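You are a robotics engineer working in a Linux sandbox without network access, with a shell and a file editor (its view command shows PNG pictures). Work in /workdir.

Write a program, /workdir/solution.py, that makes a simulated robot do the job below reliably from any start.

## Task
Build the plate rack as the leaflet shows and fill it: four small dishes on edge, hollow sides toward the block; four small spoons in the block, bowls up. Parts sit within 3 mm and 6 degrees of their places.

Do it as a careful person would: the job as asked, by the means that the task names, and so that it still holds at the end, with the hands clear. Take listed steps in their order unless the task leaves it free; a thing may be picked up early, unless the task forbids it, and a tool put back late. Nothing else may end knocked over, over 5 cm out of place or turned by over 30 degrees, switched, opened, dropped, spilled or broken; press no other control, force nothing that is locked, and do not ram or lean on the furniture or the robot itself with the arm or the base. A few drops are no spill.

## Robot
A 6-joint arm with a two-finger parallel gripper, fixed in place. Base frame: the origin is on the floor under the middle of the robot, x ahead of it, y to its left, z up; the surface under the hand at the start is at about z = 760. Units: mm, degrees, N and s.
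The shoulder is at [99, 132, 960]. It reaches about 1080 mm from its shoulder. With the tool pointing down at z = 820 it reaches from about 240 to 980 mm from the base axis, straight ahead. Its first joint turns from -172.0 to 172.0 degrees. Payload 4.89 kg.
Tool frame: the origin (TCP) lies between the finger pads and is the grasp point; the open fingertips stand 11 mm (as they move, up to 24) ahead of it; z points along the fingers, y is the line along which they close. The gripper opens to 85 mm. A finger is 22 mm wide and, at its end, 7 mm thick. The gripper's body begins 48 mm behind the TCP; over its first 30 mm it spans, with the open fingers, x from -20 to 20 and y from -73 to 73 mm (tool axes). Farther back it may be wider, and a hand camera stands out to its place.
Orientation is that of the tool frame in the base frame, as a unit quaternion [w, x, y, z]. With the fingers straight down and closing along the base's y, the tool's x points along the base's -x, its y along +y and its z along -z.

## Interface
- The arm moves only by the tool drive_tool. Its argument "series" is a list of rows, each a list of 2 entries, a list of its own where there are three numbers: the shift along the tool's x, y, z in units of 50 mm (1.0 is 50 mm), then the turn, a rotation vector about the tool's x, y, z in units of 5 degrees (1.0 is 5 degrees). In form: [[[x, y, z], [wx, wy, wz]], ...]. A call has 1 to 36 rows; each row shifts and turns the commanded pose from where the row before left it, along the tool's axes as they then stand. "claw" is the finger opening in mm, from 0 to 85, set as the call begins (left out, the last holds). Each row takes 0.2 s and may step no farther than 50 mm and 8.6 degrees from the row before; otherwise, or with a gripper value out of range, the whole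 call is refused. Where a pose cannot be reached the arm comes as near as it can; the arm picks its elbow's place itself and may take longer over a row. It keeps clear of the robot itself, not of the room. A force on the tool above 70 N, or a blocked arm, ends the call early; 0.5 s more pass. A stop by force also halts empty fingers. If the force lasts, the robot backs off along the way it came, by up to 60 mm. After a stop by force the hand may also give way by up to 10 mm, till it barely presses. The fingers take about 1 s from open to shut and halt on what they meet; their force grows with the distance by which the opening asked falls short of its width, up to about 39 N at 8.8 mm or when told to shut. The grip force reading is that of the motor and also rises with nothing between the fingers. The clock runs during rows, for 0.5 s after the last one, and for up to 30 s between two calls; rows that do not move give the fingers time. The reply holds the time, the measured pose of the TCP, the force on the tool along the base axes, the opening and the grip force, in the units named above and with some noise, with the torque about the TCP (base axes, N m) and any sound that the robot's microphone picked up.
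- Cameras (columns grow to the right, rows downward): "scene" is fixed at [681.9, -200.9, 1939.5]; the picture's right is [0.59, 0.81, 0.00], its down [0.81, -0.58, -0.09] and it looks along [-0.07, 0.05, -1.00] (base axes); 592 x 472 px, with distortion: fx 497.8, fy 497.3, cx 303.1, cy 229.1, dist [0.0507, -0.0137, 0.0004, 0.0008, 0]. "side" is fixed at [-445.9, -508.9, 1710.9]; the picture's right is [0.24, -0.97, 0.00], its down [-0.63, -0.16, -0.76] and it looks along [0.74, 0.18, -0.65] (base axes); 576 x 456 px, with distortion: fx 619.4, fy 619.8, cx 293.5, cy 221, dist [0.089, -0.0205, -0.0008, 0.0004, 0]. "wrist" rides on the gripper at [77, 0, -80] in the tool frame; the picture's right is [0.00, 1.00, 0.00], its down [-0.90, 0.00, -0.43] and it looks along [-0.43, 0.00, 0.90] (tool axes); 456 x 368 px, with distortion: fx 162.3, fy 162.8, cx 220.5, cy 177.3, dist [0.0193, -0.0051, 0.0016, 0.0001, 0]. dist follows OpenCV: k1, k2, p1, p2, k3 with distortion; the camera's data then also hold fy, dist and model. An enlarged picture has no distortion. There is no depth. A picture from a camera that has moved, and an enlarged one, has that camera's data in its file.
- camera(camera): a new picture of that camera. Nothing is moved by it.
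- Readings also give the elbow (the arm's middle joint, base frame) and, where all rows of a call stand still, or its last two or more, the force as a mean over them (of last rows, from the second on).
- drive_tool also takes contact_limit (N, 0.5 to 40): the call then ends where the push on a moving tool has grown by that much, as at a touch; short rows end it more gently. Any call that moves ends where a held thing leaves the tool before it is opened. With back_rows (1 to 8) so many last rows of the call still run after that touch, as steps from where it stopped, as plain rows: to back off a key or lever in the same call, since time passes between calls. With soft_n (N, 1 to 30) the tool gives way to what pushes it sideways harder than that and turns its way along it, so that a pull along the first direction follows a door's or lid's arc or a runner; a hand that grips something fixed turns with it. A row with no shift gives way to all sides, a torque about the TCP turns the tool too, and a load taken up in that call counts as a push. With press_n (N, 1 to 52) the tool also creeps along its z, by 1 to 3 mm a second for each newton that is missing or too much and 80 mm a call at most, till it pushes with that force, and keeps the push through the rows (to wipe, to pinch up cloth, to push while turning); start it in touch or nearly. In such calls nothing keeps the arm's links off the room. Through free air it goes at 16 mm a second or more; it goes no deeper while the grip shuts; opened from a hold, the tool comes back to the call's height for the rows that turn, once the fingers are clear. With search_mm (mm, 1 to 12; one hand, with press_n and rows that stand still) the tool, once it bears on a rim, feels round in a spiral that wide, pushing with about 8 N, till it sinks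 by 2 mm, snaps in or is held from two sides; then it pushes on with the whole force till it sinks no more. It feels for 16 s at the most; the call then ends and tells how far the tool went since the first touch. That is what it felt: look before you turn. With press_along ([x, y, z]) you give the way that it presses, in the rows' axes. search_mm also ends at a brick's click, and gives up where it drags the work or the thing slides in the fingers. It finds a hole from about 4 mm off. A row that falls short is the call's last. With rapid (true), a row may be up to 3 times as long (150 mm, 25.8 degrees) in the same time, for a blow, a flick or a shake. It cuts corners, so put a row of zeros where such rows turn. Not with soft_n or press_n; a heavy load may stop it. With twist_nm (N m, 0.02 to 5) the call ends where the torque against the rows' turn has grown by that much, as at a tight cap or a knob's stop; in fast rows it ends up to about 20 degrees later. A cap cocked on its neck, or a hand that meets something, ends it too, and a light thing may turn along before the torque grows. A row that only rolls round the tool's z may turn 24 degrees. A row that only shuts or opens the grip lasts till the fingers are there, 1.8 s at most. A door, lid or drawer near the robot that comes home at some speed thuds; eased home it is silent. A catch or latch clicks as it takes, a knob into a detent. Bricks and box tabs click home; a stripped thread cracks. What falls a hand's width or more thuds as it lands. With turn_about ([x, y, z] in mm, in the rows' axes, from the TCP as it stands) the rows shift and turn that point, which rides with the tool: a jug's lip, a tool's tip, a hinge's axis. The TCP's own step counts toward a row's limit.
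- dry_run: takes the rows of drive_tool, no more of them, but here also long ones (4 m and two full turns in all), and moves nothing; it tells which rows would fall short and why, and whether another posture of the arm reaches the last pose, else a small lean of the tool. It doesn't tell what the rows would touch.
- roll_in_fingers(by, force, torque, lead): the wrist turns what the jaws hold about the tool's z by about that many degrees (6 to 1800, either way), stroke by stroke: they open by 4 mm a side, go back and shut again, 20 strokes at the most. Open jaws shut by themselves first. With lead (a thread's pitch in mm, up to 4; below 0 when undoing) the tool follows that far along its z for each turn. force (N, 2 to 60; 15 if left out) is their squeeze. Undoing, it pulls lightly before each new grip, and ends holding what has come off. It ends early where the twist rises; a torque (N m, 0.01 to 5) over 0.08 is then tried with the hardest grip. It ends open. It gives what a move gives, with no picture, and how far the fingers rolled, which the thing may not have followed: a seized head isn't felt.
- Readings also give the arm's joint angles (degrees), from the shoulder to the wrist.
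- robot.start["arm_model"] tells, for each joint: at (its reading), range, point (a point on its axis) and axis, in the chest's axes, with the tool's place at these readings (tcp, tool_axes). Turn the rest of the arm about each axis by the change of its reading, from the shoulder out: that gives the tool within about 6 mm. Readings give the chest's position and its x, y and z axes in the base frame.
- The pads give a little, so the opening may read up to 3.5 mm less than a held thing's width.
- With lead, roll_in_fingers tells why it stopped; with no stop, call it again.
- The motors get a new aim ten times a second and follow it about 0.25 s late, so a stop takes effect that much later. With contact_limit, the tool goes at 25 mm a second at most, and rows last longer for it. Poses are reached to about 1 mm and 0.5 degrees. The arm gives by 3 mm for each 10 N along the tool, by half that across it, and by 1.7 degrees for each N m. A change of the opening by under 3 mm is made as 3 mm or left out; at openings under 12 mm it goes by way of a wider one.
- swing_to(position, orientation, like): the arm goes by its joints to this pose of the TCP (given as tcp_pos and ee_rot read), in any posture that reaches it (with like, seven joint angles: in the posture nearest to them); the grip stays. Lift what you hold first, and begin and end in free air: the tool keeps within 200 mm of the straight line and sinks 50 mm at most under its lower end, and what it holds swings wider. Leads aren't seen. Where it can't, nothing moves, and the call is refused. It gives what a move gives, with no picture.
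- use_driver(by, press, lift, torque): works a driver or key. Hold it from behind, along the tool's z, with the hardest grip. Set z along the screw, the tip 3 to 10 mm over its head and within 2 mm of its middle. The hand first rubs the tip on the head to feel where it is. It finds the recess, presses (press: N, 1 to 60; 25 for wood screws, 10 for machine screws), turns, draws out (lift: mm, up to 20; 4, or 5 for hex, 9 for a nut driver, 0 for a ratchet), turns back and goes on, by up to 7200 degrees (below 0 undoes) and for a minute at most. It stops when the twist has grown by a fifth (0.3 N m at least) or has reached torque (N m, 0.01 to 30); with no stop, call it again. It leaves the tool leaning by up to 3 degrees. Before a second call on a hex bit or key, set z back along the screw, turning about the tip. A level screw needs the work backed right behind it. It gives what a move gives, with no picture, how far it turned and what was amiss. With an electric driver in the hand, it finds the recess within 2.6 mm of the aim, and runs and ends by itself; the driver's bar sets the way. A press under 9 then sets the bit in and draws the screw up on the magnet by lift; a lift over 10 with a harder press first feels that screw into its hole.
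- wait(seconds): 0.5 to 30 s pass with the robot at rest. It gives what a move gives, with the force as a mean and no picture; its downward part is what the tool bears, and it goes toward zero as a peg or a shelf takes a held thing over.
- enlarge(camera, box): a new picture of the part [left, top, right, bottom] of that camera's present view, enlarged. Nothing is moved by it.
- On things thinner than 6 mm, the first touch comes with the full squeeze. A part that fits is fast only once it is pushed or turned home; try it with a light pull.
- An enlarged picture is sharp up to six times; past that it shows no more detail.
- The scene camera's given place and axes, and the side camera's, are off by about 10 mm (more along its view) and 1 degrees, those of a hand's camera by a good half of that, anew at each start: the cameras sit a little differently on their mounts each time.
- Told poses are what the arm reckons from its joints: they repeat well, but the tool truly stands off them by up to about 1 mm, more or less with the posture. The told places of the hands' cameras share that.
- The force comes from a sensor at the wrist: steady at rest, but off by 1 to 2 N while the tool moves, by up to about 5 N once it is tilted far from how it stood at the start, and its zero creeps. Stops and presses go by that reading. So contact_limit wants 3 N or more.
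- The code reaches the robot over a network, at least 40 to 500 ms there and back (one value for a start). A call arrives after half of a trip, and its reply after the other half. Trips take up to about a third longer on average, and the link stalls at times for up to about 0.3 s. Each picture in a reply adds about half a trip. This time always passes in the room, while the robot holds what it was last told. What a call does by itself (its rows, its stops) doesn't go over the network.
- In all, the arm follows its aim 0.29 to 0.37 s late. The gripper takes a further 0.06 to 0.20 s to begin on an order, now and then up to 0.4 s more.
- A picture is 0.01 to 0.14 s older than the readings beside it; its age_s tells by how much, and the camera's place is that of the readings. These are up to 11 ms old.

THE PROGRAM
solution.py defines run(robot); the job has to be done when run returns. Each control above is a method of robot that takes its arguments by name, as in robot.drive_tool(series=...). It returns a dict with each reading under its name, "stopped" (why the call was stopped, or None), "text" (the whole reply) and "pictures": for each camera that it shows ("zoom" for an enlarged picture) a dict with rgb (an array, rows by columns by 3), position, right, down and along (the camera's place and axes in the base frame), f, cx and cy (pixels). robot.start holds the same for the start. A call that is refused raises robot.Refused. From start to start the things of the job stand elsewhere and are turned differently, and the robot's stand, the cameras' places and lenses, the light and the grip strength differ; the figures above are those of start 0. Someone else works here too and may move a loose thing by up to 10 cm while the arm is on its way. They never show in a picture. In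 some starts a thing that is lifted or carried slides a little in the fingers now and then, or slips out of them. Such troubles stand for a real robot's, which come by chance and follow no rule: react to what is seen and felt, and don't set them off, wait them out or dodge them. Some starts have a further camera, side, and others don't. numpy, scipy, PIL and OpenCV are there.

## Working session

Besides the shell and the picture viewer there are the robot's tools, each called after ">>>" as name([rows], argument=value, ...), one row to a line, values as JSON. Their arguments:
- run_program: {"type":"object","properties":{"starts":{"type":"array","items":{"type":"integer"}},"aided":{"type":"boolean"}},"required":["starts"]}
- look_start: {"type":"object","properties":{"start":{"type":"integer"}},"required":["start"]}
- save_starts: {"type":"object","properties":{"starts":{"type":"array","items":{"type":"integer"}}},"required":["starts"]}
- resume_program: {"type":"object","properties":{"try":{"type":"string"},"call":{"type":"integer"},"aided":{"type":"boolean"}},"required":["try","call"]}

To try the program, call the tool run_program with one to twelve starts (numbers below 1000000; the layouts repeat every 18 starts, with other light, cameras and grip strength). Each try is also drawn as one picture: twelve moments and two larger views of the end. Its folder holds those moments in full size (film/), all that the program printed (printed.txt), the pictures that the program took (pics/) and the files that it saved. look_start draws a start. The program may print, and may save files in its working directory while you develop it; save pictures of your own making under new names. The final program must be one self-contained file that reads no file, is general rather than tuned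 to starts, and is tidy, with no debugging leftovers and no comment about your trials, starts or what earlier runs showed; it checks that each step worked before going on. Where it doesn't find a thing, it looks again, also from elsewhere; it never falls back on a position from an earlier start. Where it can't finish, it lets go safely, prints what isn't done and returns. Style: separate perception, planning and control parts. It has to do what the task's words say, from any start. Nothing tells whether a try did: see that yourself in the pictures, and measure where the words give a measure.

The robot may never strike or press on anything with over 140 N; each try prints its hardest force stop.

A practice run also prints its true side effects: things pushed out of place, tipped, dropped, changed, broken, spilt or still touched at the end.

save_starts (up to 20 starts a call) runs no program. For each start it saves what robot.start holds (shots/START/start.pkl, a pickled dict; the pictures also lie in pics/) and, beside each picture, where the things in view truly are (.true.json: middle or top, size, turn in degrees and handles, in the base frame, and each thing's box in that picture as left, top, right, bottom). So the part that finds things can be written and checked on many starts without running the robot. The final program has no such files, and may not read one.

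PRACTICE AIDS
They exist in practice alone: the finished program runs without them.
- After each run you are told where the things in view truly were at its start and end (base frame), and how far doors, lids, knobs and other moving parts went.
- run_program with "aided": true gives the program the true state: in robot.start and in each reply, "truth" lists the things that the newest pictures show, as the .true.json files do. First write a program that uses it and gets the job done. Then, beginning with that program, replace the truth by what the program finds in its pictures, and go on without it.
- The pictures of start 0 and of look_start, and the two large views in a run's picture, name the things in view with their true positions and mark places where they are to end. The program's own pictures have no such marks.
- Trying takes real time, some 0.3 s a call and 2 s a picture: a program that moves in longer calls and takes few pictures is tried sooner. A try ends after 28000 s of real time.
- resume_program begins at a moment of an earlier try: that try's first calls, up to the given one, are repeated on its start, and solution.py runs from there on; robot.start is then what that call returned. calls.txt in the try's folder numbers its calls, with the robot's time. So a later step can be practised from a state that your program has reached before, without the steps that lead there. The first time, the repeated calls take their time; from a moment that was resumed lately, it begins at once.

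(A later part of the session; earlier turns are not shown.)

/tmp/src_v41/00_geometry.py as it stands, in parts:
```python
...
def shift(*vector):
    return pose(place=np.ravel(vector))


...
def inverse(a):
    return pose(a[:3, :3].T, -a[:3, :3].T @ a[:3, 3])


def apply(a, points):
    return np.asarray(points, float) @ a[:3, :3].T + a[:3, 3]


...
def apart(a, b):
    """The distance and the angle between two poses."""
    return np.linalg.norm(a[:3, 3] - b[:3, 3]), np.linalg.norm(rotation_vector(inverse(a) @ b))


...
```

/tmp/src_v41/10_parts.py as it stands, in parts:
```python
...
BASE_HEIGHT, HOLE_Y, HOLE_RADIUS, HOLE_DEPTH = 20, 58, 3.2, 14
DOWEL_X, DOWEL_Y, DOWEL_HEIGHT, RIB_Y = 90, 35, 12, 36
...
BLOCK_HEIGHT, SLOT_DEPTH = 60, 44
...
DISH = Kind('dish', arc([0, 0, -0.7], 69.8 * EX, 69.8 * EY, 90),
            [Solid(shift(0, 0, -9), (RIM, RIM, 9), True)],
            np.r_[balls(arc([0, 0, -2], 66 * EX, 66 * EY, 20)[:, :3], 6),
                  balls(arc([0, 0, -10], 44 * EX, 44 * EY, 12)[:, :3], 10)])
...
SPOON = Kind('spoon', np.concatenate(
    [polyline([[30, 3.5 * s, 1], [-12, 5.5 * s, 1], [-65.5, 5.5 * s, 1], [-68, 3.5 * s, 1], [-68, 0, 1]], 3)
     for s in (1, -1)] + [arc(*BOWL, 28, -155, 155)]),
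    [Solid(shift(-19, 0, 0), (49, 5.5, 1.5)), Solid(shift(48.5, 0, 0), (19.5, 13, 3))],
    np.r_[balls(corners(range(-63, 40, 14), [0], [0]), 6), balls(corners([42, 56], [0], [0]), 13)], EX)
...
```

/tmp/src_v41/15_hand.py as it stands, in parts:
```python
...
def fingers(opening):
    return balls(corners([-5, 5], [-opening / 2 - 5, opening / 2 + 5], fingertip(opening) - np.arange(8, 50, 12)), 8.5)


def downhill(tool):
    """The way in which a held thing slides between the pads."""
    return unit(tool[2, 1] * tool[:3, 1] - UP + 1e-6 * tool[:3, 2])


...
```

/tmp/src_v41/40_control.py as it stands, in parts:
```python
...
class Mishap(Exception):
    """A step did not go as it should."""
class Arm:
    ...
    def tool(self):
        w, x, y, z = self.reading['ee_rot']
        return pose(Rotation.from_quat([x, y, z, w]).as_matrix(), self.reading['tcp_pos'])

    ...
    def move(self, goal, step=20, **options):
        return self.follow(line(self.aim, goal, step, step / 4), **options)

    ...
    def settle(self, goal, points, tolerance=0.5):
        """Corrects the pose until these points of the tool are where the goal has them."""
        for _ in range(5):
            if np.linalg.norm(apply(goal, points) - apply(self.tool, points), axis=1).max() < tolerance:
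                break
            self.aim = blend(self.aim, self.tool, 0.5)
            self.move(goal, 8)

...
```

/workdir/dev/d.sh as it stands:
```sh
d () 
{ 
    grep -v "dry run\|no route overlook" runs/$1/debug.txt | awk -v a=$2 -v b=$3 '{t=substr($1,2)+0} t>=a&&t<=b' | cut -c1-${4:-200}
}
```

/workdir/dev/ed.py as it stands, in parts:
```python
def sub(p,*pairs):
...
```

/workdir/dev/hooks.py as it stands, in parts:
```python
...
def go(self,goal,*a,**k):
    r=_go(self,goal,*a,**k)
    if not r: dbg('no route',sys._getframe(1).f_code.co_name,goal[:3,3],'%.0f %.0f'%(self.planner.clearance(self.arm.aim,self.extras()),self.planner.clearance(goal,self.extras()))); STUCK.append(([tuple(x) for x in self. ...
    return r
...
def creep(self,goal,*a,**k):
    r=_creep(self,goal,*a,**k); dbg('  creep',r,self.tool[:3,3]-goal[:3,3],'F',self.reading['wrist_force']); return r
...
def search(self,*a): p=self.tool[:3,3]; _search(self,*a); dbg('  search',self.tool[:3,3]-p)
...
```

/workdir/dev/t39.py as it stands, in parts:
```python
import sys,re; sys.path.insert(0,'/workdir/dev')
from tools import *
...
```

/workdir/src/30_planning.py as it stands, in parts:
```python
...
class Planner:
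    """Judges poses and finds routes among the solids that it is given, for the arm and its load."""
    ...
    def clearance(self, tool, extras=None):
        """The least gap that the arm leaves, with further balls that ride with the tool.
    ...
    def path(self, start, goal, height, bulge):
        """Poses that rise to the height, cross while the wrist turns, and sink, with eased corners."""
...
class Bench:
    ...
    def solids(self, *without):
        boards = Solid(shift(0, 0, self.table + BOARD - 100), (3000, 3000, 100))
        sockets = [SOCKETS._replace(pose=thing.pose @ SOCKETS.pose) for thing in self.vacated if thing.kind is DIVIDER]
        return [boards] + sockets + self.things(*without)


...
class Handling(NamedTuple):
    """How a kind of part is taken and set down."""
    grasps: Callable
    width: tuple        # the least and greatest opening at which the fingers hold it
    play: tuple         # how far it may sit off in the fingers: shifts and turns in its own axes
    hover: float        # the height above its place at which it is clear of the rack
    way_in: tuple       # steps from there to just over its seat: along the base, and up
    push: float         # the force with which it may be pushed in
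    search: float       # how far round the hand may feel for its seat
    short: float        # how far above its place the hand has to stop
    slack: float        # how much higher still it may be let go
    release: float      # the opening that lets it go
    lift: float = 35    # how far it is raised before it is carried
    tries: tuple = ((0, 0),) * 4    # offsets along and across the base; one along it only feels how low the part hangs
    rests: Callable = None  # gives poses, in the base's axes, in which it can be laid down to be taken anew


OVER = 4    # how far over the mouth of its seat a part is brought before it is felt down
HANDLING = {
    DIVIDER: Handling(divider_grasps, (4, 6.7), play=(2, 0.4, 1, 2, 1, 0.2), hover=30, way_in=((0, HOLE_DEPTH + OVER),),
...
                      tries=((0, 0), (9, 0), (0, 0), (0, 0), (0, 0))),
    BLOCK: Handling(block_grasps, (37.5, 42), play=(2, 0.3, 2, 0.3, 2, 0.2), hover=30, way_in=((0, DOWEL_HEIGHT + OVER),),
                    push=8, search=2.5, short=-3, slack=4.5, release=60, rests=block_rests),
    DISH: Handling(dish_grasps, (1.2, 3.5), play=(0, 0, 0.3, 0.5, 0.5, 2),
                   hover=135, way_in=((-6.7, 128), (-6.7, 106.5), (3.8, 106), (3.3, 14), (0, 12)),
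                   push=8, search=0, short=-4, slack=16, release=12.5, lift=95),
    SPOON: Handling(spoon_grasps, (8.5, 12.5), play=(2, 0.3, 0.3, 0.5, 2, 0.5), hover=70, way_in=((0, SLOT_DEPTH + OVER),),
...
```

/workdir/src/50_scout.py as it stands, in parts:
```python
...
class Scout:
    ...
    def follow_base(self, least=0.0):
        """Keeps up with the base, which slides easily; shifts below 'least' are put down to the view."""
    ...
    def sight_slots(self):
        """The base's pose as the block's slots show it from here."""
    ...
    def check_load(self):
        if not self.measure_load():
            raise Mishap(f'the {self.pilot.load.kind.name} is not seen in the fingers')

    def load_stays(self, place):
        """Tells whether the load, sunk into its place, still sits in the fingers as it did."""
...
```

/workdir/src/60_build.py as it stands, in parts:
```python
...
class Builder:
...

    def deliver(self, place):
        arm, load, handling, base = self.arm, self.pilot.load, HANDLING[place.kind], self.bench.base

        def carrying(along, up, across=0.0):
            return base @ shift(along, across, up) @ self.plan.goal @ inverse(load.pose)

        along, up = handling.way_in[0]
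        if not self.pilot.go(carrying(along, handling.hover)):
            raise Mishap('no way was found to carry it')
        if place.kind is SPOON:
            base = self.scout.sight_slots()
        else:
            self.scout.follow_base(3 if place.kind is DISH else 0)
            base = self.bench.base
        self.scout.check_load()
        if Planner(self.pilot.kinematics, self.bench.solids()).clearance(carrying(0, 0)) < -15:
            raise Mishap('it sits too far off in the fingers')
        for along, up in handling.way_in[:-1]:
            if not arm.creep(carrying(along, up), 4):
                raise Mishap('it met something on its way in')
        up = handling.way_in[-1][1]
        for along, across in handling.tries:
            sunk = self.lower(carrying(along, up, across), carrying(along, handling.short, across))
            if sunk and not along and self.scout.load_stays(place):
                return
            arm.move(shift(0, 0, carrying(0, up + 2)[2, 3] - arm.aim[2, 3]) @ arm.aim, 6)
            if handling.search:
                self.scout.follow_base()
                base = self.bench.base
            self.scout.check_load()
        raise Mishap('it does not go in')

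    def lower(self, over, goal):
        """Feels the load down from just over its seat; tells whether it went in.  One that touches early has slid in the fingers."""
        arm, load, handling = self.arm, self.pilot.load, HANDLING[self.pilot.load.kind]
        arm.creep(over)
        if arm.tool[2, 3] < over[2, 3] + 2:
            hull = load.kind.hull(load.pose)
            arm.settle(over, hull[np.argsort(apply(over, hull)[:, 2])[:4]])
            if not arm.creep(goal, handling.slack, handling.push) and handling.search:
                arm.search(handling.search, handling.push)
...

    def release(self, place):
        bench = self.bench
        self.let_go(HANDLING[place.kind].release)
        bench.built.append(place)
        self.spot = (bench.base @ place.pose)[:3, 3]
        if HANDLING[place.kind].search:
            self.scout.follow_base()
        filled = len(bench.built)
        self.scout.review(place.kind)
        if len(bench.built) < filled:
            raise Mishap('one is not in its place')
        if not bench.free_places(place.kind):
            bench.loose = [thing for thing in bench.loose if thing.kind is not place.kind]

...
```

```bash
cd /workdir; for r in runs/042_*; do echo $r; awk '/SLIDE/{printf "\n  slide %s: ",$6} /== take/{printf "| "} /creep/{gsub(/[\[\]]/," "); printf "%s%.0f ", ($3=="True"?"T":"F"), $6} /search/{gsub(/[\[\]]/," "); printf "S%.0f ",$5} /  load \[/{gsub(/[\[\]]/," "); if ($5*$5+$6*$6+$7*$7>4||$8*$8+$9*$9>2) printf "L(%s %.1f %.1f %.1f r %.1f %.1f) ",$4,$5,$6,$7,$8,$9} /!! Div/{printf "%s ",$0}' $r/debug.txt; echo; done; source dev/d.sh; d 042_start40 550 700 170
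```

```text
runs/042_start22

  slide 9.4: | T1 T0 F10 S-1 T-2 F13 S-5 L(q0.59 -0.2 -0.4 -0.2 r -2.3 -0.2) T-2 F8 S-2 F-3 F6 S-1 
  slide 4.6: | T0 T0 F6 S-2 
  slide 12.9: | T1 L(q0.71 -0.2 5.0 -11.2 r 0.5 0.4) T1 T3 | T1 T1 T3 
  slide 11.4: | T1 L(q0.65 -0.3 5.1 -10.7 r 0.4 -0.1) T1 T2 
runs/042_start32
| T-1 T-1 T1 
  slide 11.8: | T0 L(q0.58 2.3 0.7 0.8 r 1.7 -0.4) F7 L(q0.49 0.9 2.2 -8.5 r -3.1 0.4) T-0 F9 S-2 L(q0.40 -0.6 -0.0 -0.3 r -1.8 0.5) F-3 T5 
  slide 9.6: | T1 T-0 F12 S-3 F-3 F13 S-7 L(q0.47 0.3 -0.8 -0.6 r -3.0 -0.4) F-3 F19 S-16 | T0 T-0 F15 S-14 
  slide 9.6: | T1 L(q0.46 1.3 0.6 0.7 r 1.5 -0.6) L(q0.53 -0.3 3.6 -11.8 r -1.9 -0.1) T-0 T1 
runs/042_start39

  slide 11.3: | T0 L(q0.63 2.6 0.6 0.4 r 1.5 0.4) F8 L(q0.60 -2.4 -0.6 -1.0 r -1.4 -0.2) T-1 F16 S-1 F-4 T1 
  slide 6.3: | T1 L(q0.59 1.4 0.4 0.3 r 1.5 -0.0) T1 F9 S-2 T0 F21 S-10 L(q0.59 -0.0 -1.0 -0.4 r -4.8 -0.1) T-0 F7 S-1 F-2 T6 | T0 T0 T3 
  slide 12.7: | T1 L(q0.53 2.5 0.7 0.6 r 2.4 -0.9) L(q0.51 0.3 0.5 0.3 r 1.7 0.4) F8 T1 F15 S-1 L(q0.50 -0.9 -0.1 -0.1 r -1.8 0.2) F-4 T0 
  slide 8.0: | T0 F4 T-0 F17 S-1 F-3 T1 
runs/042_start40

  slide 12.2: | T0 F6 T-1 F17 S-3 F-4 T1 
  slide 10.9: | T0 L(q0.50 1.3 0.4 0.6 r 1.3 -1.0) F5 T-0 F17 S-2 F-4 T1 
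  slide 7.1: | T0 T2 T-0 t598 !! Divider: it has left the fingers. L(q0.47 -2.5 -0.5 -0.6 r -1.2 -0.3) T0 T1 | T1 T0 T2 
  slide 5.7: | T1 T1 F8 S-3 
runs/042_start42
| T0 T-0 F17 S-16 | T1 T0 T2 
  slide 12.4: | T1 L(q0.60 -0.3 5.0 -11.0 r 0.4 0.0) T1 T3 
  slide 6.0: | T0 T1 F9 S-2 F-4 F10 S-6 L(q0.69 -0.0 -0.6 -0.1 r -3.0 0.1) F-3 F19 S-16 
  slide 9.8: | T0 L(q0.51 1.9 0.2 -0.1 r 1.5 -0.3) F4 T-0 F17 S-2 F-3 T1 
runs/042_start43

  slide 5.3: | T0 T0 F6 S-3 
  slide 11.0: | T0 L(q0.58 -0.0 3.2 -7.8 r 0.3 -0.1) T1 T5 
  slide 9.3: | T0 L(q0.64 0.6 4.6 -11.1 r -0.7 0.1) T0 F15 S-16 
  slide 8.7: | T0 T2 T1 F18 S-1 F-4 T2 | T1 T-0 T3 
t550   fit inspect divider [57, 58, 59, 60] q0.46 n280 [-0.  1.  2.] [-1.  0. -0.] [ 452. -540.  895.] tilt 3
t555 !! SLIDE made divider 7.1
t555 == take divider w 19.9  merit 18 direct z [ 0.    0.41 -0.91] at [ 0. -5. 12.]
t556   fit confirm divider [61] q0.57 n58 [ 0.78 -0.26 -0.44] [ 0.27 -0.19 -0.2 ]
t564   creep True [0.13 0.3  0.48] F [0.9, -0.5, 0.3]
t568 grip 0 [ 455.6 -535.9  908.5] F [0.7, -0.88, 0.27] w 6.0 g 20.1  
t573   load [62] q0.59 [ 1.84  0.17 -0.18] [ 0.99  0.35 -0.01]
t573 == deliver divider w 5.5 
t581   fit fit_rack 176 [63] q0.62 n166 [ 0.58 -0.16  0.  ] [ 0.    0.   -0.06]
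t583   load [64] q0.51 [ 0.73 -0.17 -0.56] [-0.01 -0.83 -0.07]
t588   creep True [ 0.6  -0.38  1.64] F [1.1, -1.2, 2.9]
t598   creep True [ 0.7   0.52 -0.46] F [0.2, 0.1, 8.1]
t598 !! Divider: it has left the fingers.
t598 == recover divider w 7.2 #3
t639   fit fit_rack 176 [68] q0.58 n176 [-0.09 -0.19  0.  ] [ 0.    0.   -0.04]
t639   fit fit_rack 176 [69] q0.49 n176 [-0.27 -0.15  0.  ] [0.   0.   0.01]
t639 == deliver divider w 5.2 
t646   fit fit_rack 176 [70] q0.66 n167 [ 0.48 -0.41  0.  ] [ 0.    0.   -0.01]
t648   load [71] q0.47 [-2.53 -0.47 -0.64] [-1.23 -0.3  -0.05]
t652   creep True [ 0.33 -0.04  0.25] F [0.9, -1.0, -0.5]
t658   creep True [ 0.43 -0.44  0.55] F [0.6, -0.6, -0.2]
t659   fit load_stays 75 [72] q0.62 n44 [-0.38 -0.17 -0.04] [ 0.16 -0.83 -0.3 ]
t659 == release divider w 5.2 
t663 grip 14 [ 698.5 -293.7  898.8] F [0.52, -0.54, 0.66] w 13.9 g 0.0  
t667   fit fit_rack 160 [73] q0.67 n154 [-0.57 -0.07  0.  ] [0.   0.   0.02]
t700   review divider [74, 75] xxx-- 0.50 0.50 0.46 0.10 0.06
t700 == pick divider w 13.9 #4
```

```bash
cd /workdir; cat > /tmp/e.py <<'E'
import sys; sys.path.insert(0,'/workdir/dev')
from ed import sub
sub('src/60_build.py',
(("    def deliver(self, place):","    def release(self, place):"),
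'''    def deliver(self, place):
        arm, load, handling, base = self.arm, self.pilot.load, HANDLING[place.kind], self.bench.base

        def carrying(along, up, across=0.0):
            return base @ shift(along, across, up) @ self.plan.goal @ inverse(load.pose)

        if not self.pilot.go(carrying(*handling.way_in[0])):
            raise Mishap('no way was found to carry it')
        if place.kind is SPOON:
            base = self.scout.sight_slots()
        else:
            self.scout.follow_base(3 if place.kind is DISH else 0)
            base = self.bench.base
        self.scout.check_load()
        if Planner(self.pilot.kinematics, self.bench.solids()).clearance(carrying(0, 0)) < -15:
            raise Mishap('it sits too far off in the fingers')
        *approach, (ahead, high), (_, low) = handling.way_in
        for step in approach:
            self.edge_in(carrying(*step))
        for along, across in handling.tries:
            self.edge_in(carrying(ahead + along, high, across))
            sunk = self.lower(carrying(along, low, across), carrying(along, handling.short, across), not along)
            if sunk and self.scout.load_stays(place):
                return
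            arm.move(shift(0, 0, carrying(0, high)[2, 3] - arm.aim[2, 3]) @ arm.aim, 6)
            if handling.search:
                self.scout.follow_base()
                base = self.bench.base
            self.scout.check_load()
        raise Mishap('it does not go in')

    def edge_in(self, goal):
        if not self.arm.creep(goal, 4):
            raise Mishap('it met something on its way in')

    def lower(self, over, goal, on_seat):
        """Feels the load down; tells whether it went into its seat.  One that touches early has slid in the fingers."""
        arm, load, handling = self.arm, self.pilot.load, HANDLING[self.pilot.load.kind]
        arm.creep(over)
        if arm.tool[2, 3] < over[2, 3] + 2:
            hull = load.kind.hull(load.pose)
            arm.settle(over, hull[np.argsort(apply(over, hull)[:, 2])[:4]])
            if not arm.creep(goal, handling.slack, handling.push) and on_seat and handling.search:
                arm.search(handling.search, handling.push)
        if arm.opening < handling.width[0]:
            raise Mishap('it has left the fingers')
        early, down = arm.tool[2, 3] - over[2, 3] + OVER, downhill(arm.tool)
        if early > 20:
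            raise Mishap('it met something on its way in')
        if early > 2 and down[2] < -0.3:
            load.pose = inverse(arm.tool) @ shift(min(early / -down[2], 15) * down) @ arm.tool @ load.pose
        return on_seat and apart(arm.tool, goal)[0] < handling.slack

'''))
sub('src/30_planning.py',
("""    hover: float        # the height above its place at which it is clear of the rack
    way_in: tuple       # steps from there to just over its seat: along the base, and up
""","""    way_in: tuple       # steps from clear of the rack to just over its seat: along the base, and up
"""),
("hover=30, way_in=((0, HOLE_DEPTH + OVER),),","way_in=((0, 32), (0, HOLE_DEPTH + OVER)),"),
("hover=30, way_in=((0, DOWEL_HEIGHT + OVER),),","way_in=((0, 30), (0, DOWEL_HEIGHT + OVER)),"),
("hover=135, way_in=((-6.7, 128), (-6.7, 106.5),","way_in=((-6.7, 135), (-6.7, 128), (-6.7, 106.5),"),
("hover=70, way_in=((0, SLOT_DEPTH + OVER),),","way_in=((0, 70), (0, SLOT_DEPTH + OVER)),"))
E
python3 /tmp/e.py; grep -n "hover" src/*.py dev/hooks.py; sed -n '/^OVER/,/^class Plan/p' src/30_planning.py
```

```text
OVER = 4    # how far over the mouth of its seat a part is brought before it is felt down
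HANDLING = {
    DIVIDER: Handling(divider_grasps, (4, 6.7), play=(2, 0.4, 1, 2, 1, 0.2), way_in=((0, 32), (0, HOLE_DEPTH + OVER)),
                      push=8, search=2.5, short=-3, slack=6, release=14, rests=divider_rests,
                      tries=((0, 0), (9, 0), (0, 0), (0, 0), (0, 0))),
    BLOCK: Handling(block_grasps, (37.5, 42), play=(2, 0.3, 2, 0.3, 2, 0.2), way_in=((0, 30), (0, DOWEL_HEIGHT + OVER)),
                    push=8, search=2.5, short=-3, slack=4.5, release=60, rests=block_rests),
    DISH: Handling(dish_grasps, (1.2, 3.5), play=(0, 0, 0.3, 0.5, 0.5, 2),
                   way_in=((-6.7, 135), (-6.7, 128), (-6.7, 106.5), (3.8, 106), (3.3, 14), (0, 12)),
                   push=8, search=0, short=-4, slack=16, release=12.5, lift=95),
    SPOON: Handling(spoon_grasps, (8.5, 12.5), play=(2, 0.3, 0.3, 0.5, 2, 0.5), way_in=((0, 70), (0, SLOT_DEPTH + OVER)),
                    push=4, search=0, short=4, slack=6, release=19, rests=spoon_rests,
                    tries=((0, 0), (0, 0), (0, 1.5), (0, -1.5), (0, 3), (0, -3)))}


class Plan(NamedTuple):
```

```bash
cd /workdir; sed -i 's/way_in=((-6.7, 135), (-6.7, 128), (-6.7, 106.5)/way_in=((-6.7, 135), (-6.7, 106.5)/' src/30_planning.py; cat dev/none.py; bash dev/mk.sh dev/none.py; df -h /workdir | tail -1; du -sh runs
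```

```text
/dev/vda        252G   11G   71G  13% /
8.1G	runs
```

>>> run_program(starts=[52,53,54,55,56,57,58,59,60,61,62,63])

```text
start 52: the program ran to its end; ended at 1545 s after 957 calls; force stops 0; side effects: none; picture: runs/043_start52/film.png
truly, at the start (base frame, mm): plate rack base middle [625.0, -332.0, 776.0], turned -134.0 degrees; wire divider middle [500.0, -490.0, 833.0], turned -135.0 degrees; wire divider middle [477.0, -513.0, 833.0], turned -135.0 degrees; wire divider middle [454.0, -536.0, 833.0], turned -135.0 degrees; wire divider middle [432.0, -558.0, 833.0], turned -135.0 degrees; wire divider middle [409.0, -581.0, 833.0], turned -135.0 degrees; small steel dish middle [928.0, 7.0, 777.0], turned 37.0 degrees; small steel dish middle [795.0, -93.0, 777.0], turned 37.0 degrees; small steel dish middle [1028.0, -126.0, 777.0], turned 37.0 degrees; small steel dish middle [954.0, -294.0, 775.0], turned -147.0 degrees; spoon block middle [373.0, -443.0, 798.0], turned -45.0 degrees; small steel spoon middle [354.0, -570.0, 778.0], turned -135.0 degrees; small steel spoon middle [331.0, -593.0, 778.0], turned -135.0 degrees; small steel spoon middle [308.0, -615.0, 778.0], turned -135.0 degrees; small steel spoon middle [286.0, -638.0, 778.0], turned -135.0 degrees; small blue board middle [385.0, -548.0, 771.0], turned -135.0 degrees
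truly, at the end (base frame, mm): plate rack base middle [625.0, -333.0, 776.0], turned -134.0 degrees; wire divider middle [715.0, -241.0, 831.0], turned -134.0 degrees; wire divider middle [694.0, -263.0, 831.0], turned -134.0 degrees; wire divider middle [673.0, -284.0, 831.0], turned -134.0 degrees; wire divider middle [652.0, -306.0, 831.0], turned -134.0 degrees; wire divider middle [629.0, -329.0, 831.0], turned -135.0 degrees; small steel dish middle [708.0, -251.0, 850.0], turned -43.0 degrees; small steel dish middle [645.0, -314.0, 849.0], turned -42.0 degrees; small steel dish middle [685.0, -271.0, 849.0], turned -46.0 degrees; small steel dish middle [665.0, -292.0, 849.0], turned 137.0 degrees; spoon block middle [563.0, -397.0, 810.0], turned 46.0 degrees; small steel spoon middle [595.0, -429.0, 864.0], turned -134.0 degrees; small steel spoon middle [575.0, -411.0, 864.0], turned -135.0 degrees; small steel spoon middle [554.0, -389.0, 864.0], turned -134.0 degrees; small steel spoon middle [531.0, -367.0, 864.0], turned -134.0 degrees; plate rack leaflet middle [732.0, -520.0, 893.0], turned -135.0 degrees

start 53: the program ran to its end; ended at 1715 s after 1101 calls; force stops 0; side effects: none; picture: runs/043_start53/film.png
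truly, at the start (base frame, mm): plate rack base middle [538.0, -295.0, 776.0], turned -133.0 degrees; wire divider middle [394.0, -455.0, 833.0], turned -135.0 degrees; wire divider middle [371.0, -478.0, 833.0], turned -135.0 degrees; wire divider middle [348.0, -500.0, 833.0], turned -135.0 degrees; wire divider middle [326.0, -523.0, 833.0], turned -135.0 degrees; wire divider middle [303.0, -545.0, 833.0], turned -135.0 degrees; small steel dish middle [799.0, 35.0, 777.0], turned 46.0 degrees; small steel dish middle [685.0, -85.0, 777.0], turned 46.0 degrees; small steel dish middle [1003.0, -38.0, 776.0], turned -98.0 degrees; small steel dish middle [805.0, -200.0, 777.0], turned 46.0 degrees; spoon block middle [266.0, -408.0, 798.0], turned -45.0 degrees; small steel spoon middle [247.0, -535.0, 778.0], turned -135.0 degrees; small steel spoon middle [225.0, -557.0, 778.0], turned -135.0 degrees; small steel spoon middle [202.0, -580.0, 778.0], turned -135.0 degrees; small steel spoon middle [180.0, -603.0, 778.0], turned -135.0 degrees; plate rack leaflet middle [632.0, -482.0, 893.0], turned -135.0 degrees
truly, at the end (base frame, mm): plate rack base middle [539.0, -295.0, 776.0], turned -133.0 degrees; wire divider middle [626.0, -202.0, 831.0], turned -133.0 degrees; wire divider middle [606.0, -224.0, 831.0], turned -133.0 degrees; wire divider middle [585.0, -246.0, 831.0], turned -133.0 degrees; wire divider middle [565.0, -268.0, 831.0], turned -133.0 degrees; wire divider middle [541.0, -293.0, 831.0], turned -133.0 degrees; small steel dish middle [597.0, -232.0, 849.0], turned -40.0 degrees; small steel dish middle [555.0, -275.0, 849.0], turned -40.0 degrees; small steel dish middle [618.0, -210.0, 850.0], turned 148.0 degrees; small steel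 dish middle [577.0, -254.0, 849.0], turned -35.0 degrees; spoon block middle [477.0, -361.0, 810.0], turned 47.0 degrees; small steel spoon middle [512.0, -394.0, 864.0], turned -133.0 degrees; small steel spoon middle [490.0, -373.0, 864.0], turned -133.0 degrees; small steel spoon middle [467.0, -352.0, 864.0], turned -133.0 degrees; small steel spoon middle [446.0, -333.0, 864.0], turned -133.0 degrees; plate rack leaflet middle [632.0, -482.0, 893.0], turned -135.0 degrees
t1109 Dish: it is not in the fingers as it should be.

start 54: the program ran to its end; ended at 1680 s after 1065 calls; force stops 0; side effects: none; picture: runs/043_start54/film.png
truly, at the start (base frame, mm): plate rack base middle [606.0, -216.0, 776.0], turned -132.0 degrees; wire divider middle [464.0, -384.0, 833.0], turned -135.0 degrees; wire divider middle [442.0, -407.0, 833.0], turned -135.0 degrees; wire divider middle [419.0, -430.0, 833.0], turned -135.0 degrees; wire divider middle [396.0, -452.0, 833.0], turned -135.0 degrees; wire divider middle [374.0, -475.0, 833.0], turned -135.0 degrees; small steel dish middle [868.0, 112.0, 777.0], turned 47.0 degrees; small steel dish middle [755.0, -10.0, 777.0], turned 47.0 degrees; small steel dish middle [1042.0, 26.0, 777.0], turned 57.0 degrees; small steel dish middle [877.0, -123.0, 777.0], turned 47.0 degrees; spoon block middle [386.0, -321.0, 798.0], turned -48.0 degrees; small steel spoon middle [318.0, -464.0, 778.0], turned -135.0 degrees; small steel spoon middle [296.0, -487.0, 778.0], turned -135.0 degrees; small steel spoon middle [273.0, -509.0, 778.0], turned -135.0 degrees; small steel spoon middle [250.0, -532.0, 778.0], turned -135.0 degrees; plate rack leaflet middle [696.0, -414.0, 893.0], turned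 -135.0 degrees
truly, at the end (base frame, mm): plate rack base middle [608.0, -216.0, 776.0], turned -133.0 degrees; wire divider middle [696.0, -123.0, 831.0], turned -133.0 degrees; wire divider middle [675.0, -145.0, 831.0], turned -133.0 degrees; wire divider middle [655.0, -167.0, 831.0], turned -133.0 degrees; wire divider middle [634.0, -188.0, 831.0], turned -133.0 degrees; wire divider middle [610.0, -214.0, 831.0], turned -133.0 degrees; small steel dish middle [666.0, -152.0, 850.0], turned -40.0 degrees; small steel dish middle [625.0, -196.0, 849.0], turned -40.0 degrees; small steel dish middle [689.0, -132.0, 849.0], turned -43.0 degrees; small steel dish middle [646.0, -176.0, 849.0], turned -41.0 degrees; spoon block middle [547.0, -281.0, 810.0], turned 47.0 degrees; small steel spoon middle [581.0, -313.0, 864.0], turned -134.0 degrees; small steel spoon middle [559.0, -293.0, 864.0], turned -133.0 degrees; small steel spoon middle [538.0, -274.0, 864.0], turned -134.0 degrees; small steel spoon middle [516.0, -252.0, 864.0], turned -133.0 degrees; plate rack leaflet middle [696.0, -414.0, 893.0], turned -135.0 degrees
t1490 Spoon: it does not go in.

start 55: the program ran to its end; ended at 1730 s after 970 calls; force stops 0; side effects: none; picture: runs/043_start55/film.png
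truly, at the start (base frame, mm): plate rack base middle [533.0, -216.0, 776.0], turned -138.0 degrees; wire divider middle [394.0, -384.0, 833.0], turned -135.0 degrees; wire divider middle [371.0, -407.0, 833.0], turned -135.0 degrees; wire divider middle [348.0, -430.0, 833.0], turned -135.0 degrees; wire divider middle [326.0, -452.0, 833.0], turned -135.0 degrees; wire divider middle [303.0, -475.0, 833.0], turned -135.0 degrees; small steel dish middle [800.0, 118.0, 777.0], turned 54.0 degrees; small steel dish middle [702.0, -15.0, 777.0], turned 54.0 degrees; small steel dish middle [995.0, 7.0, 777.0], turned 132.0 degrees; small steel dish middle [836.0, -114.0, 777.0], turned 54.0 degrees; spoon block middle [267.0, -337.0, 798.0], turned -45.0 degrees; small steel spoon middle [247.0, -464.0, 778.0], turned -135.0 degrees; small steel spoon middle [225.0, -487.0, 778.0], turned -135.0 degrees; small steel spoon middle [202.0, -509.0, 778.0], turned -135.0 degrees; small steel spoon middle [180.0, -532.0, 778.0], turned -135.0 degrees; plate rack leaflet middle [625.0, -414.0, 893.0], turned -135.0 degrees
truly, at the end (base frame, mm): plate rack base middle [534.0, -212.0, 776.0], turned -137.0 degrees; wire divider middle [628.0, -124.0, 831.0], turned -137.0 degrees; wire divider middle [606.0, -145.0, 831.0], turned -137.0 degrees; wire divider middle [584.0, -165.0, 831.0], turned -137.0 degrees; wire divider middle [562.0, -186.0, 831.0], turned -137.0 degrees; wire divider middle [538.0, -208.0, 831.0], turned -137.0 degrees; small steel dish middle [598.0, -156.0, 849.0], turned -44.0 degrees; small steel dish middle [553.0, -194.0, 849.0], turned -43.0 degrees; small steel dish middle [621.0, -134.0, 850.0], turned -1.0 degrees; small steel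 dish middle [576.0, -176.0, 850.0], turned -39.0 degrees; spoon block middle [468.0, -273.0, 810.0], turned 43.0 degrees; small steel spoon middle [501.0, -307.0, 864.0], turned -137.0 degrees; small steel spoon middle [480.0, -286.0, 864.0], turned -136.0 degrees; small steel spoon middle [460.0, -264.0, 864.0], turned -137.0 degrees; small steel spoon middle [439.0, -242.0, 864.0], turned -136.0 degrees; plate rack leaflet middle [625.0, -414.0, 893.0], turned -135.0 degrees

start 56: the program ran to its end; ended at 1548 s after 1131 calls; force stops 0; side effects: none; picture: runs/043_start56/film.png
truly, at the start (base frame, mm): plate rack base middle [526.0, -202.0, 776.0], turned -144.0 degrees; wire divider middle [394.0, -384.0, 833.0], turned -135.0 degrees; wire divider middle [371.0, -407.0, 833.0], turned -135.0 degrees; wire divider middle [348.0, -429.0, 833.0], turned -135.0 degrees; wire divider middle [326.0, -452.0, 833.0], turned -135.0 degrees; wire divider middle [303.0, -475.0, 833.0], turned -135.0 degrees; small steel dish middle [800.0, 118.0, 777.0], turned 45.0 degrees; small steel dish middle [683.0, 0.0, 777.0], turned 45.0 degrees; small steel dish middle [1005.0, 10.0, 777.0], turned -126.0 degrees; small steel dish middle [859.0, -168.0, 777.0], turned 48.0 degrees; spoon block middle [267.0, -337.0, 798.0], turned -45.0 degrees; small steel spoon middle [248.0, -464.0, 778.0], turned -135.0 degrees; small steel spoon middle [225.0, -487.0, 778.0], turned -135.0 degrees; small steel spoon middle [202.0, -509.0, 778.0], turned -135.0 degrees; small steel spoon middle [180.0, -532.0, 778.0], turned -135.0 degrees; small blue board middle [279.0, -442.0, 771.0], turned -135.0 degrees
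truly, at the end (base frame, mm): plate rack base middle [526.0, -202.0, 776.0], turned -144.0 degrees; wire divider middle [629.0, -127.0, 831.0], turned -144.0 degrees; wire divider middle [605.0, -145.0, 831.0], turned 36.0 degrees; wire divider middle [581.0, -162.0, 831.0], turned -144.0 degrees; wire divider middle [556.0, -180.0, 831.0], turned -144.0 degrees; wire divider middle [530.0, -199.0, 831.0], turned -144.0 degrees; small steel dish middle [596.0, -151.0, 849.0], turned -52.0 degrees; small steel dish middle [546.0, -185.0, 850.0], turned -51.0 degrees; small steel dish middle [619.0, -134.0, 849.0], turned 127.0 degrees; small steel dish middle [571.0, -169.0, 849.0], turned -51.0 degrees; spoon block middle [453.0, -255.0, 810.0], turned 36.0 degrees; small steel spoon middle [482.0, -294.0, 864.0], turned -144.0 degrees; small steel spoon middle [464.0, -269.0, 864.0], turned -144.0 degrees; small steel spoon middle [445.0, -246.0, 864.0], turned -144.0 degrees; small steel spoon middle [426.0, -218.0, 864.0], turned -144.0 degrees; plate rack leaflet middle [617.0, -425.0, 893.0], turned -136.0 degrees
t259 Divider: it does not come up.

start 57: the program ran to its end; ended at 2029 s after 1422 calls; force stops 0; side effects: none; picture: runs/043_start57/film.png
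truly, at the start (base frame, mm): plate rack base middle [544.0, -233.0, 776.0], turned -135.0 degrees; wire divider middle [394.0, -384.0, 833.0], turned -135.0 degrees; wire divider middle [371.0, -407.0, 833.0], turned -135.0 degrees; wire divider middle [348.0, -429.0, 833.0], turned -135.0 degrees; wire divider middle [326.0, -452.0, 833.0], turned -135.0 degrees; wire divider middle [303.0, -475.0, 833.0], turned -135.0 degrees; small steel dish middle [811.0, 118.0, 777.0], turned 46.0 degrees; small steel dish middle [696.0, -1.0, 777.0], turned 46.0 degrees; small steel dish middle [986.0, -35.0, 777.0], turned -113.0 degrees; small steel dish middle [838.0, -145.0, 777.0], turned 53.0 degrees; spoon block middle [342.0, -253.0, 796.0], turned -66.0 degrees; small steel spoon middle [248.0, -464.0, 778.0], turned -135.0 degrees; small steel spoon middle [225.0, -487.0, 778.0], turned -135.0 degrees; small steel spoon middle [202.0, -509.0, 778.0], turned -135.0 degrees; small steel spoon middle [180.0, -532.0, 778.0], turned -135.0 degrees; small blue board middle [279.0, -442.0, 771.0], turned -135.0 degrees
truly, at the end (base frame, mm): plate rack base middle [555.0, -235.0, 776.0], turned -136.0 degrees; wire divider middle [648.0, -146.0, 831.0], turned -136.0 degrees; wire divider middle [626.0, -167.0, 831.0], turned -136.0 degrees; wire divider middle [605.0, -188.0, 831.0], turned -136.0 degrees; wire divider middle [583.0, -209.0, 831.0], turned -136.0 degrees; wire divider middle [557.0, -233.0, 831.0], turned 44.0 degrees; small steel dish middle [618.0, -175.0, 849.0], turned -45.0 degrees; small steel dish middle [573.0, -215.0, 849.0], turned -43.0 degrees; small steel dish middle [639.0, -154.0, 849.0], turned 135.0 degrees; small steel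 dish middle [595.0, -195.0, 849.0], turned -41.0 degrees; spoon block middle [490.0, -297.0, 810.0], turned 43.0 degrees; small steel spoon middle [522.0, -331.0, 864.0], turned -137.0 degrees; small steel spoon middle [500.0, -307.0, 864.0], turned -137.0 degrees; small steel spoon middle [482.0, -288.0, 864.0], turned -137.0 degrees; small steel spoon middle [461.0, -267.0, 864.0], turned -137.0 degrees; plate rack leaflet middle [626.0, -413.0, 893.0], turned -135.0 degrees
t641 Divider: the arm was stopped: stopped in row 24: the held thing left the tool; the commanded pose is now the measured one.
t1294 Dish: it is no longer where it was seen.
t1454 Dish: no way was found to carry it.

start 58: the program ran to its end; ended at 1929 s after 1240 calls; force stops 0; side effects: none; picture: runs/043_start58/film.png
truly, at the start (base frame, mm): plate rack base middle [651.0, -339.0, 776.0], turned -135.0 degrees; wire divider middle [500.0, -490.0, 833.0], turned -135.0 degrees; wire divider middle [477.0, -513.0, 833.0], turned -135.0 degrees; wire divider middle [454.0, -536.0, 833.0], turned -135.0 degrees; wire divider middle [432.0, -558.0, 833.0], turned -135.0 degrees; wire divider middle [409.0, -581.0, 833.0], turned -135.0 degrees; small steel dish middle [926.0, 21.0, 777.0], turned 43.0 degrees; small steel dish middle [804.0, -92.0, 777.0], turned 43.0 degrees; small steel dish middle [1085.0, -74.0, 777.0], turned -145.0 degrees; small steel dish middle [957.0, -231.0, 777.0], turned 52.0 degrees; spoon block middle [491.0, -296.0, 790.0], turned 101.0 degrees; small steel spoon middle [354.0, -570.0, 778.0], turned -135.0 degrees; small steel spoon middle [331.0, -593.0, 778.0], turned -135.0 degrees; small steel spoon middle [308.0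, -615.0, 778.0], turned -135.0 degrees; small steel spoon middle [286.0, -638.0, 778.0], turned -135.0 degrees
truly, at the end (base frame, mm): plate rack base middle [650.0, -338.0, 776.0], turned -135.0 degrees; wire divider middle [741.0, -249.0, 831.0], turned -135.0 degrees; wire divider middle [720.0, -270.0, 831.0], turned -135.0 degrees; wire divider middle [699.0, -291.0, 831.0], turned -135.0 degrees; wire divider middle [677.0, -312.0, 831.0], turned -135.0 degrees; wire divider middle [654.0, -335.0, 831.0], turned -136.0 degrees; small steel dish middle [710.0, -276.0, 850.0], turned -43.0 degrees; small steel dish middle [667.0, -318.0, 850.0], turned -42.0 degrees; small steel dish middle [733.0, -257.0, 849.0], turned 134.0 degrees; small steel dish middle [689.0, -297.0, 850.0], turned -44.0 degrees; spoon block middle [586.0, -402.0, 810.0], turned 45.0 degrees; small steel spoon middle [617.0, -433.0, 864.0], turned -135.0 degrees; small steel spoon middle [598.0, -415.0, 864.0], turned -135.0 degrees; small steel spoon middle [578.0, -393.0, 864.0], turned -135.0 degrees; small steel spoon middle [556.0, -372.0, 864.0], turned -135.0 degrees; plate rack leaflet middle [732.0, -520.0, 893.0], turned -135.0 degrees
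t289 Divider: one is not in its place.
t920 Block: it is no longer where it was seen.

start 59: the program ran to its end; ended at 1897 s after 1085 calls; force stops 0; side effects: none; picture: runs/043_start59/film.png
truly, at the start (base frame, mm): plate rack base middle [643.0, -330.0, 776.0], turned -137.0 degrees; wire divider middle [500.0, -490.0, 833.0], turned -135.0 degrees; wire divider middle [477.0, -513.0, 833.0], turned -135.0 degrees; wire divider middle [454.0, -536.0, 833.0], turned -135.0 degrees; wire divider middle [432.0, -558.0, 833.0], turned -135.0 degrees; wire divider middle [409.0, -581.0, 833.0], turned -135.0 degrees; small steel dish middle [929.0, 10.0, 777.0], turned 46.0 degrees; small steel dish middle [814.0, -109.0, 777.0], turned 46.0 degrees; small steel dish middle [1048.0, -105.0, 777.0], turned 46.0 degrees; small steel dish middle [984.0, -290.0, 776.0], turned -141.0 degrees; spoon block middle [381.0, -417.0, 798.0], turned 162.0 degrees; small steel spoon middle [353.0, -570.0, 778.0], turned -135.0 degrees; small steel spoon middle [331.0, -593.0, 778.0], turned -135.0 degrees; small steel spoon middle [308.0, -615.0, 778.0], turned -135.0 degrees; small steel spoon middle [286.0, -638.0, 778.0], turned -135.0 degrees; plate rack leaflet middle [732.0, -520.0, 893.0], turned -135.0 degrees
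truly, at the end (base frame, mm): plate rack base middle [644.0, -329.0, 776.0], turned -137.0 degrees; wire divider middle [738.0, -242.0, 831.0], turned -137.0 degrees; wire divider middle [716.0, -263.0, 831.0], turned -137.0 degrees; wire divider middle [694.0, -283.0, 831.0], turned -137.0 degrees; wire divider middle [672.0, -303.0, 831.0], turned -137.0 degrees; wire divider middle [648.0, -326.0, 831.0], turned -137.0 degrees; small steel dish middle [707.0, -270.0, 849.0], turned -44.0 degrees; small steel dish middle [665.0, -314.0, 850.0], turned -42.0 degrees; small steel dish middle [728.0, -249.0, 850.0], turned -47.0 degrees; small steel dish middle [684.0, -289.0, 850.0], turned 134.0 degrees; spoon block middle [578.0, -391.0, 810.0], turned -137.0 degrees; small steel spoon middle [608.0, -423.0, 864.0], turned -137.0 degrees; small steel spoon middle [590.0, -404.0, 864.0], turned -137.0 degrees; small steel spoon middle [571.0, -382.0, 864.0], turned -137.0 degrees; small steel spoon middle [547.0, -357.0, 864.0], turned -137.0 degrees; plate rack leaflet middle [732.0, -520.0, 893.0], turned -135.0 degrees
t1655 Spoon: it does not go in.

start 60: the program ran to its end; ended at 2575 s after 1580 calls; force stops 0; side effects: none; picture: runs/043_start60/film.png
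truly, at the start (base frame, mm): plate rack base middle [509.0, -269.0, 776.0], turned -135.0 degrees; wire divider middle [358.0, -420.0, 833.0], turned -135.0 degrees; wire divider middle [336.0, -442.0, 833.0], turned -135.0 degrees; wire divider middle [313.0, -465.0, 833.0], turned -135.0 degrees; wire divider middle [290.0, -487.0, 833.0], turned -135.0 degrees; wire divider middle [268.0, -510.0, 833.0], turned -135.0 degrees; small steel dish middle [765.0, 74.0, 777.0], turned 45.0 degrees; small steel dish middle [648.0, -44.0, 777.0], turned 45.0 degrees; small steel dish middle [938.0, -47.0, 777.0], turned 80.0 degrees; small steel dish middle [798.0, -208.0, 777.0], turned -124.0 degrees; spoon block middle [344.0, -240.0, 790.0], turned 110.0 degrees; small steel spoon middle [212.0, -499.0, 778.0], turned -135.0 degrees; small steel spoon middle [190.0, -522.0, 778.0], turned -135.0 degrees; small steel spoon middle [167.0, -545.0, 778.0], turned -135.0 degrees; small steel spoon middle [144.0, -567.0, 778.0], turned -135.0 degrees; large blue board middle [765.0, -44.0, 764.0], turned -135.0 degrees
truly, at the end (base frame, mm): plate rack base middle [507.0, -268.0, 776.0], turned -136.0 degrees; wire divider middle [599.0, -179.0, 831.0], turned -136.0 degrees; wire divider middle [578.0, -200.0, 831.0], turned -136.0 degrees; wire divider middle [556.0, -220.0, 831.0], turned -136.0 degrees; wire divider middle [535.0, -242.0, 831.0], turned -136.0 degrees; wire divider middle [511.0, -265.0, 831.0], turned -136.0 degrees; small steel dish middle [569.0, -208.0, 849.0], turned -44.0 degrees; small steel dish middle [525.0, -249.0, 849.0], turned -42.0 degrees; small steel dish middle [591.0, -187.0, 850.0], turned -34.0 degrees; small steel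 dish middle [548.0, -229.0, 849.0], turned 142.0 degrees; spoon block middle [443.0, -331.0, 810.0], turned 44.0 degrees; small steel spoon middle [477.0, -365.0, 864.0], turned -136.0 degrees; small steel spoon middle [452.0, -341.0, 864.0], turned -136.0 degrees; small steel spoon middle [436.0, -322.0, 864.0], turned -136.0 degrees; small steel spoon middle [414.0, -299.0, 864.0], turned -137.0 degrees; plate rack leaflet middle [590.0, -449.0, 893.0], turned -135.0 degrees
t358 Divider: it has left the fingers.
t518 Divider: one is not where it was seen.
t1000 Divider: it does not come up.
t1174 Divider: it does not come up.
t2035 Spoon: it is not in the fingers as it should be.

start 61: the program ran to its end; ended at 2103 s after 1067 calls; force stops 0; side effects: none; picture: runs/043_start61/film.png
truly, at the start (base frame, mm): plate rack base middle [580.0, -269.0, 776.0], turned -135.0 degrees; wire divider middle [429.0, -420.0, 833.0], turned -135.0 degrees; wire divider middle [406.0, -442.0, 833.0], turned -135.0 degrees; wire divider middle [384.0, -465.0, 833.0], turned -135.0 degrees; wire divider middle [361.0, -487.0, 833.0], turned -135.0 degrees; wire divider middle [338.0, -510.0, 833.0], turned -135.0 degrees; small steel dish middle [852.0, 81.0, 777.0], turned 40.0 degrees; small steel dish middle [724.0, -25.0, 777.0], turned 40.0 degrees; small steel dish middle [1025.0, -77.0, 777.0], turned -34.0 degrees; small steel dish middle [831.0, -152.0, 777.0], turned 40.0 degrees; spoon block middle [315.0, -332.0, 798.0], turned -64.0 degrees; small steel spoon middle [283.0, -499.0, 778.0], turned -135.0 degrees; small steel spoon middle [260.0, -522.0, 778.0], turned -135.0 degrees; small steel spoon middle [238.0, -545.0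, 778.0], turned -135.0 degrees; small steel spoon middle [215.0, -567.0, 778.0], turned -135.0 degrees; large blue board middle [841.0, -36.0, 764.0], turned -140.0 degrees
truly, at the end (base frame, mm): plate rack base middle [580.0, -269.0, 776.0], turned -135.0 degrees; wire divider middle [671.0, -179.0, 831.0], turned -135.0 degrees; wire divider middle [650.0, -200.0, 831.0], turned -135.0 degrees; wire divider middle [628.0, -221.0, 831.0], turned -135.0 degrees; wire divider middle [607.0, -242.0, 831.0], turned -135.0 degrees; wire divider middle [582.0, -266.0, 831.0], turned -135.0 degrees; small steel dish middle [643.0, -209.0, 850.0], turned -43.0 degrees; small steel dish middle [600.0, -251.0, 850.0], turned -43.0 degrees; small steel dish middle [663.0, -187.0, 849.0], turned -63.0 degrees; small steel dish middle [621.0, -230.0, 849.0], turned -46.0 degrees; spoon block middle [516.0, -332.0, 810.0], turned 45.0 degrees; small steel spoon middle [549.0, -366.0, 864.0], turned -135.0 degrees; small steel spoon middle [529.0, -345.0, 864.0], turned -135.0 degrees; small steel spoon middle [508.0, -323.0, 864.0], turned -135.0 degrees; small steel spoon middle [485.0, -299.0, 864.0], turned -135.0 degrees; plate rack leaflet middle [661.0, -449.0, 893.0], turned -135.0 degrees
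t911 Dish: it is no longer where it was seen.

start 62: the program ran to its end; ended at 1932 s after 1100 calls; force stops 0; side effects: none; picture: runs/043_start62/film.png
truly, at the start (base frame, mm): plate rack base middle [615.0, -163.0, 776.0], turned -135.0 degrees; wire divider middle [464.0, -313.0, 833.0], turned -135.0 degrees; wire divider middle [442.0, -336.0, 833.0], turned -135.0 degrees; wire divider middle [419.0, -359.0, 833.0], turned -135.0 degrees; wire divider middle [396.0, -381.0, 833.0], turned -135.0 degrees; wire divider middle [374.0, -404.0, 833.0], turned -135.0 degrees; small steel dish middle [880.0, 183.0, 777.0], turned 45.0 degrees; small steel dish middle [762.0, 67.0, 777.0], turned 45.0 degrees; small steel dish middle [1053.0, 85.0, 777.0], turned 61.0 degrees; small steel dish middle [878.0, -51.0, 777.0], turned 45.0 degrees; spoon block middle [463.0, -136.0, 790.0], turned -38.0 degrees; small steel spoon middle [318.0, -393.0, 778.0], turned -135.0 degrees; small steel spoon middle [296.0, -416.0, 778.0], turned -135.0 degrees; small steel spoon middle [273.0, -438.0, 778.0], turned -135.0 degrees; small steel spoon middle [250.0, -461.0, 778.0], turned -135.0 degrees; small blue board middle [350.0, -371.0, 771.0], turned -135.0 degrees
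truly, at the end (base frame, mm): plate rack base middle [615.0, -163.0, 776.0], turned -135.0 degrees; wire divider middle [706.0, -73.0, 831.0], turned -135.0 degrees; wire divider middle [685.0, -94.0, 831.0], turned -135.0 degrees; wire divider middle [664.0, -115.0, 831.0], turned -135.0 degrees; wire divider middle [642.0, -136.0, 831.0], turned -135.0 degrees; wire divider middle [617.0, -161.0, 831.0], turned -135.0 degrees; small steel dish middle [677.0, -102.0, 849.0], turned -44.0 degrees; small steel dish middle [632.0, -143.0, 850.0], turned -42.0 degrees; small steel dish middle [698.0, -81.0, 849.0], turned -45.0 degrees; small steel dish middle [655.0, -123.0, 849.0], turned -43.0 degrees; spoon block middle [551.0, -226.0, 810.0], turned 45.0 degrees; small steel spoon middle [585.0, -262.0, 864.0], turned -135.0 degrees; small steel spoon middle [563.0, -240.0, 864.0], turned -135.0 degrees; small steel spoon middle [543.0, -219.0, 864.0], turned -135.0 degrees; small steel spoon middle [518.0, -194.0, 864.0], turned -135.0 degrees; plate rack leaflet middle [718.0, -324.0, 893.0], turned -135.0 degrees
t1254 Dish: the arm was stopped: stopped in row 7: the held thing left the tool; the commanded pose is now the measured one.

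start 63: the program ran to its end; ended at 2480 s after 1497 calls; force stops 0; side effects: none; picture: runs/043_start63/film.png
truly, at the start (base frame, mm): plate rack base middle [686.0, -304.0, 776.0], turned -135.0 degrees; wire divider middle [535.0, -455.0, 833.0], turned -135.0 degrees; wire divider middle [512.0, -478.0, 833.0], turned -135.0 degrees; wire divider middle [490.0, -500.0, 833.0], turned -135.0 degrees; wire divider middle [467.0, -523.0, 833.0], turned -135.0 degrees; wire divider middle [444.0, -545.0, 833.0], turned -135.0 degrees; small steel dish middle [912.0, 56.0, 777.0], turned 50.0 degrees; small steel dish middle [806.0, -71.0, 777.0], turned 50.0 degrees; small steel dish middle [1120.0, -12.0, 776.0], turned 9.0 degrees; small steel dish middle [933.0, -178.0, 777.0], turned 50.0 degrees; spoon block middle [622.0, -162.0, 790.0], turned 96.0 degrees; small steel spoon middle [389.0, -535.0, 778.0], turned -135.0 degrees; small steel spoon middle [366.0, -557.0, 778.0], turned -135.0 degrees; small steel spoon middle [344.0, -580.0, 778.0], turned -135.0 degrees; small steel spoon middle [321.0, -603.0, 778.0], turned -135.0 degrees; plate rack leaflet middle [767.0, -484.0, 893.0], turned -135.0 degrees
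truly, at the end (base frame, mm): plate rack base middle [686.0, -304.0, 776.0], turned -135.0 degrees; wire divider middle [777.0, -214.0, 831.0], turned -135.0 degrees; wire divider middle [755.0, -235.0, 831.0], turned -135.0 degrees; wire divider middle [734.0, -256.0, 831.0], turned -135.0 degrees; wire divider middle [713.0, -278.0, 831.0], turned -135.0 degrees; wire divider middle [689.0, -301.0, 831.0], turned -135.0 degrees; small steel dish middle [745.0, -242.0, 850.0], turned -42.0 degrees; small steel dish middle [704.0, -286.0, 849.0], turned -41.0 degrees; small steel dish middle [767.0, -221.0, 850.0], turned -46.0 degrees; small steel dish middle [724.0, -263.0, 850.0], turned -44.0 degrees; spoon block middle [622.0, -368.0, 810.0], turned 45.0 degrees; small steel spoon middle [656.0, -402.0, 864.0], turned -135.0 degrees; small steel spoon middle [635.0, -380.0, 864.0], turned -135.0 degrees; small steel spoon middle [613.0, -359.0, 864.0], turned -135.0 degrees; small steel spoon middle [590.0, -335.0, 864.0], turned -135.0 degrees; plate rack leaflet middle [767.0, -484.0, 893.0], turned -135.0 degrees
t636 Divider: it does not come up.
t1407 Dish: the arm was stopped: stopped in row 11: the held thing left the tool; the commanded pose is now the measured one.
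t1595 Dish: the arm was stopped: stopped in row 7: the held thing left the tool; the commanded pose is now the measured one.
t1800 Dish: the arm was stopped: stopped in row 7: the held thing left the tool; the commanded pose is now the measured one.
```

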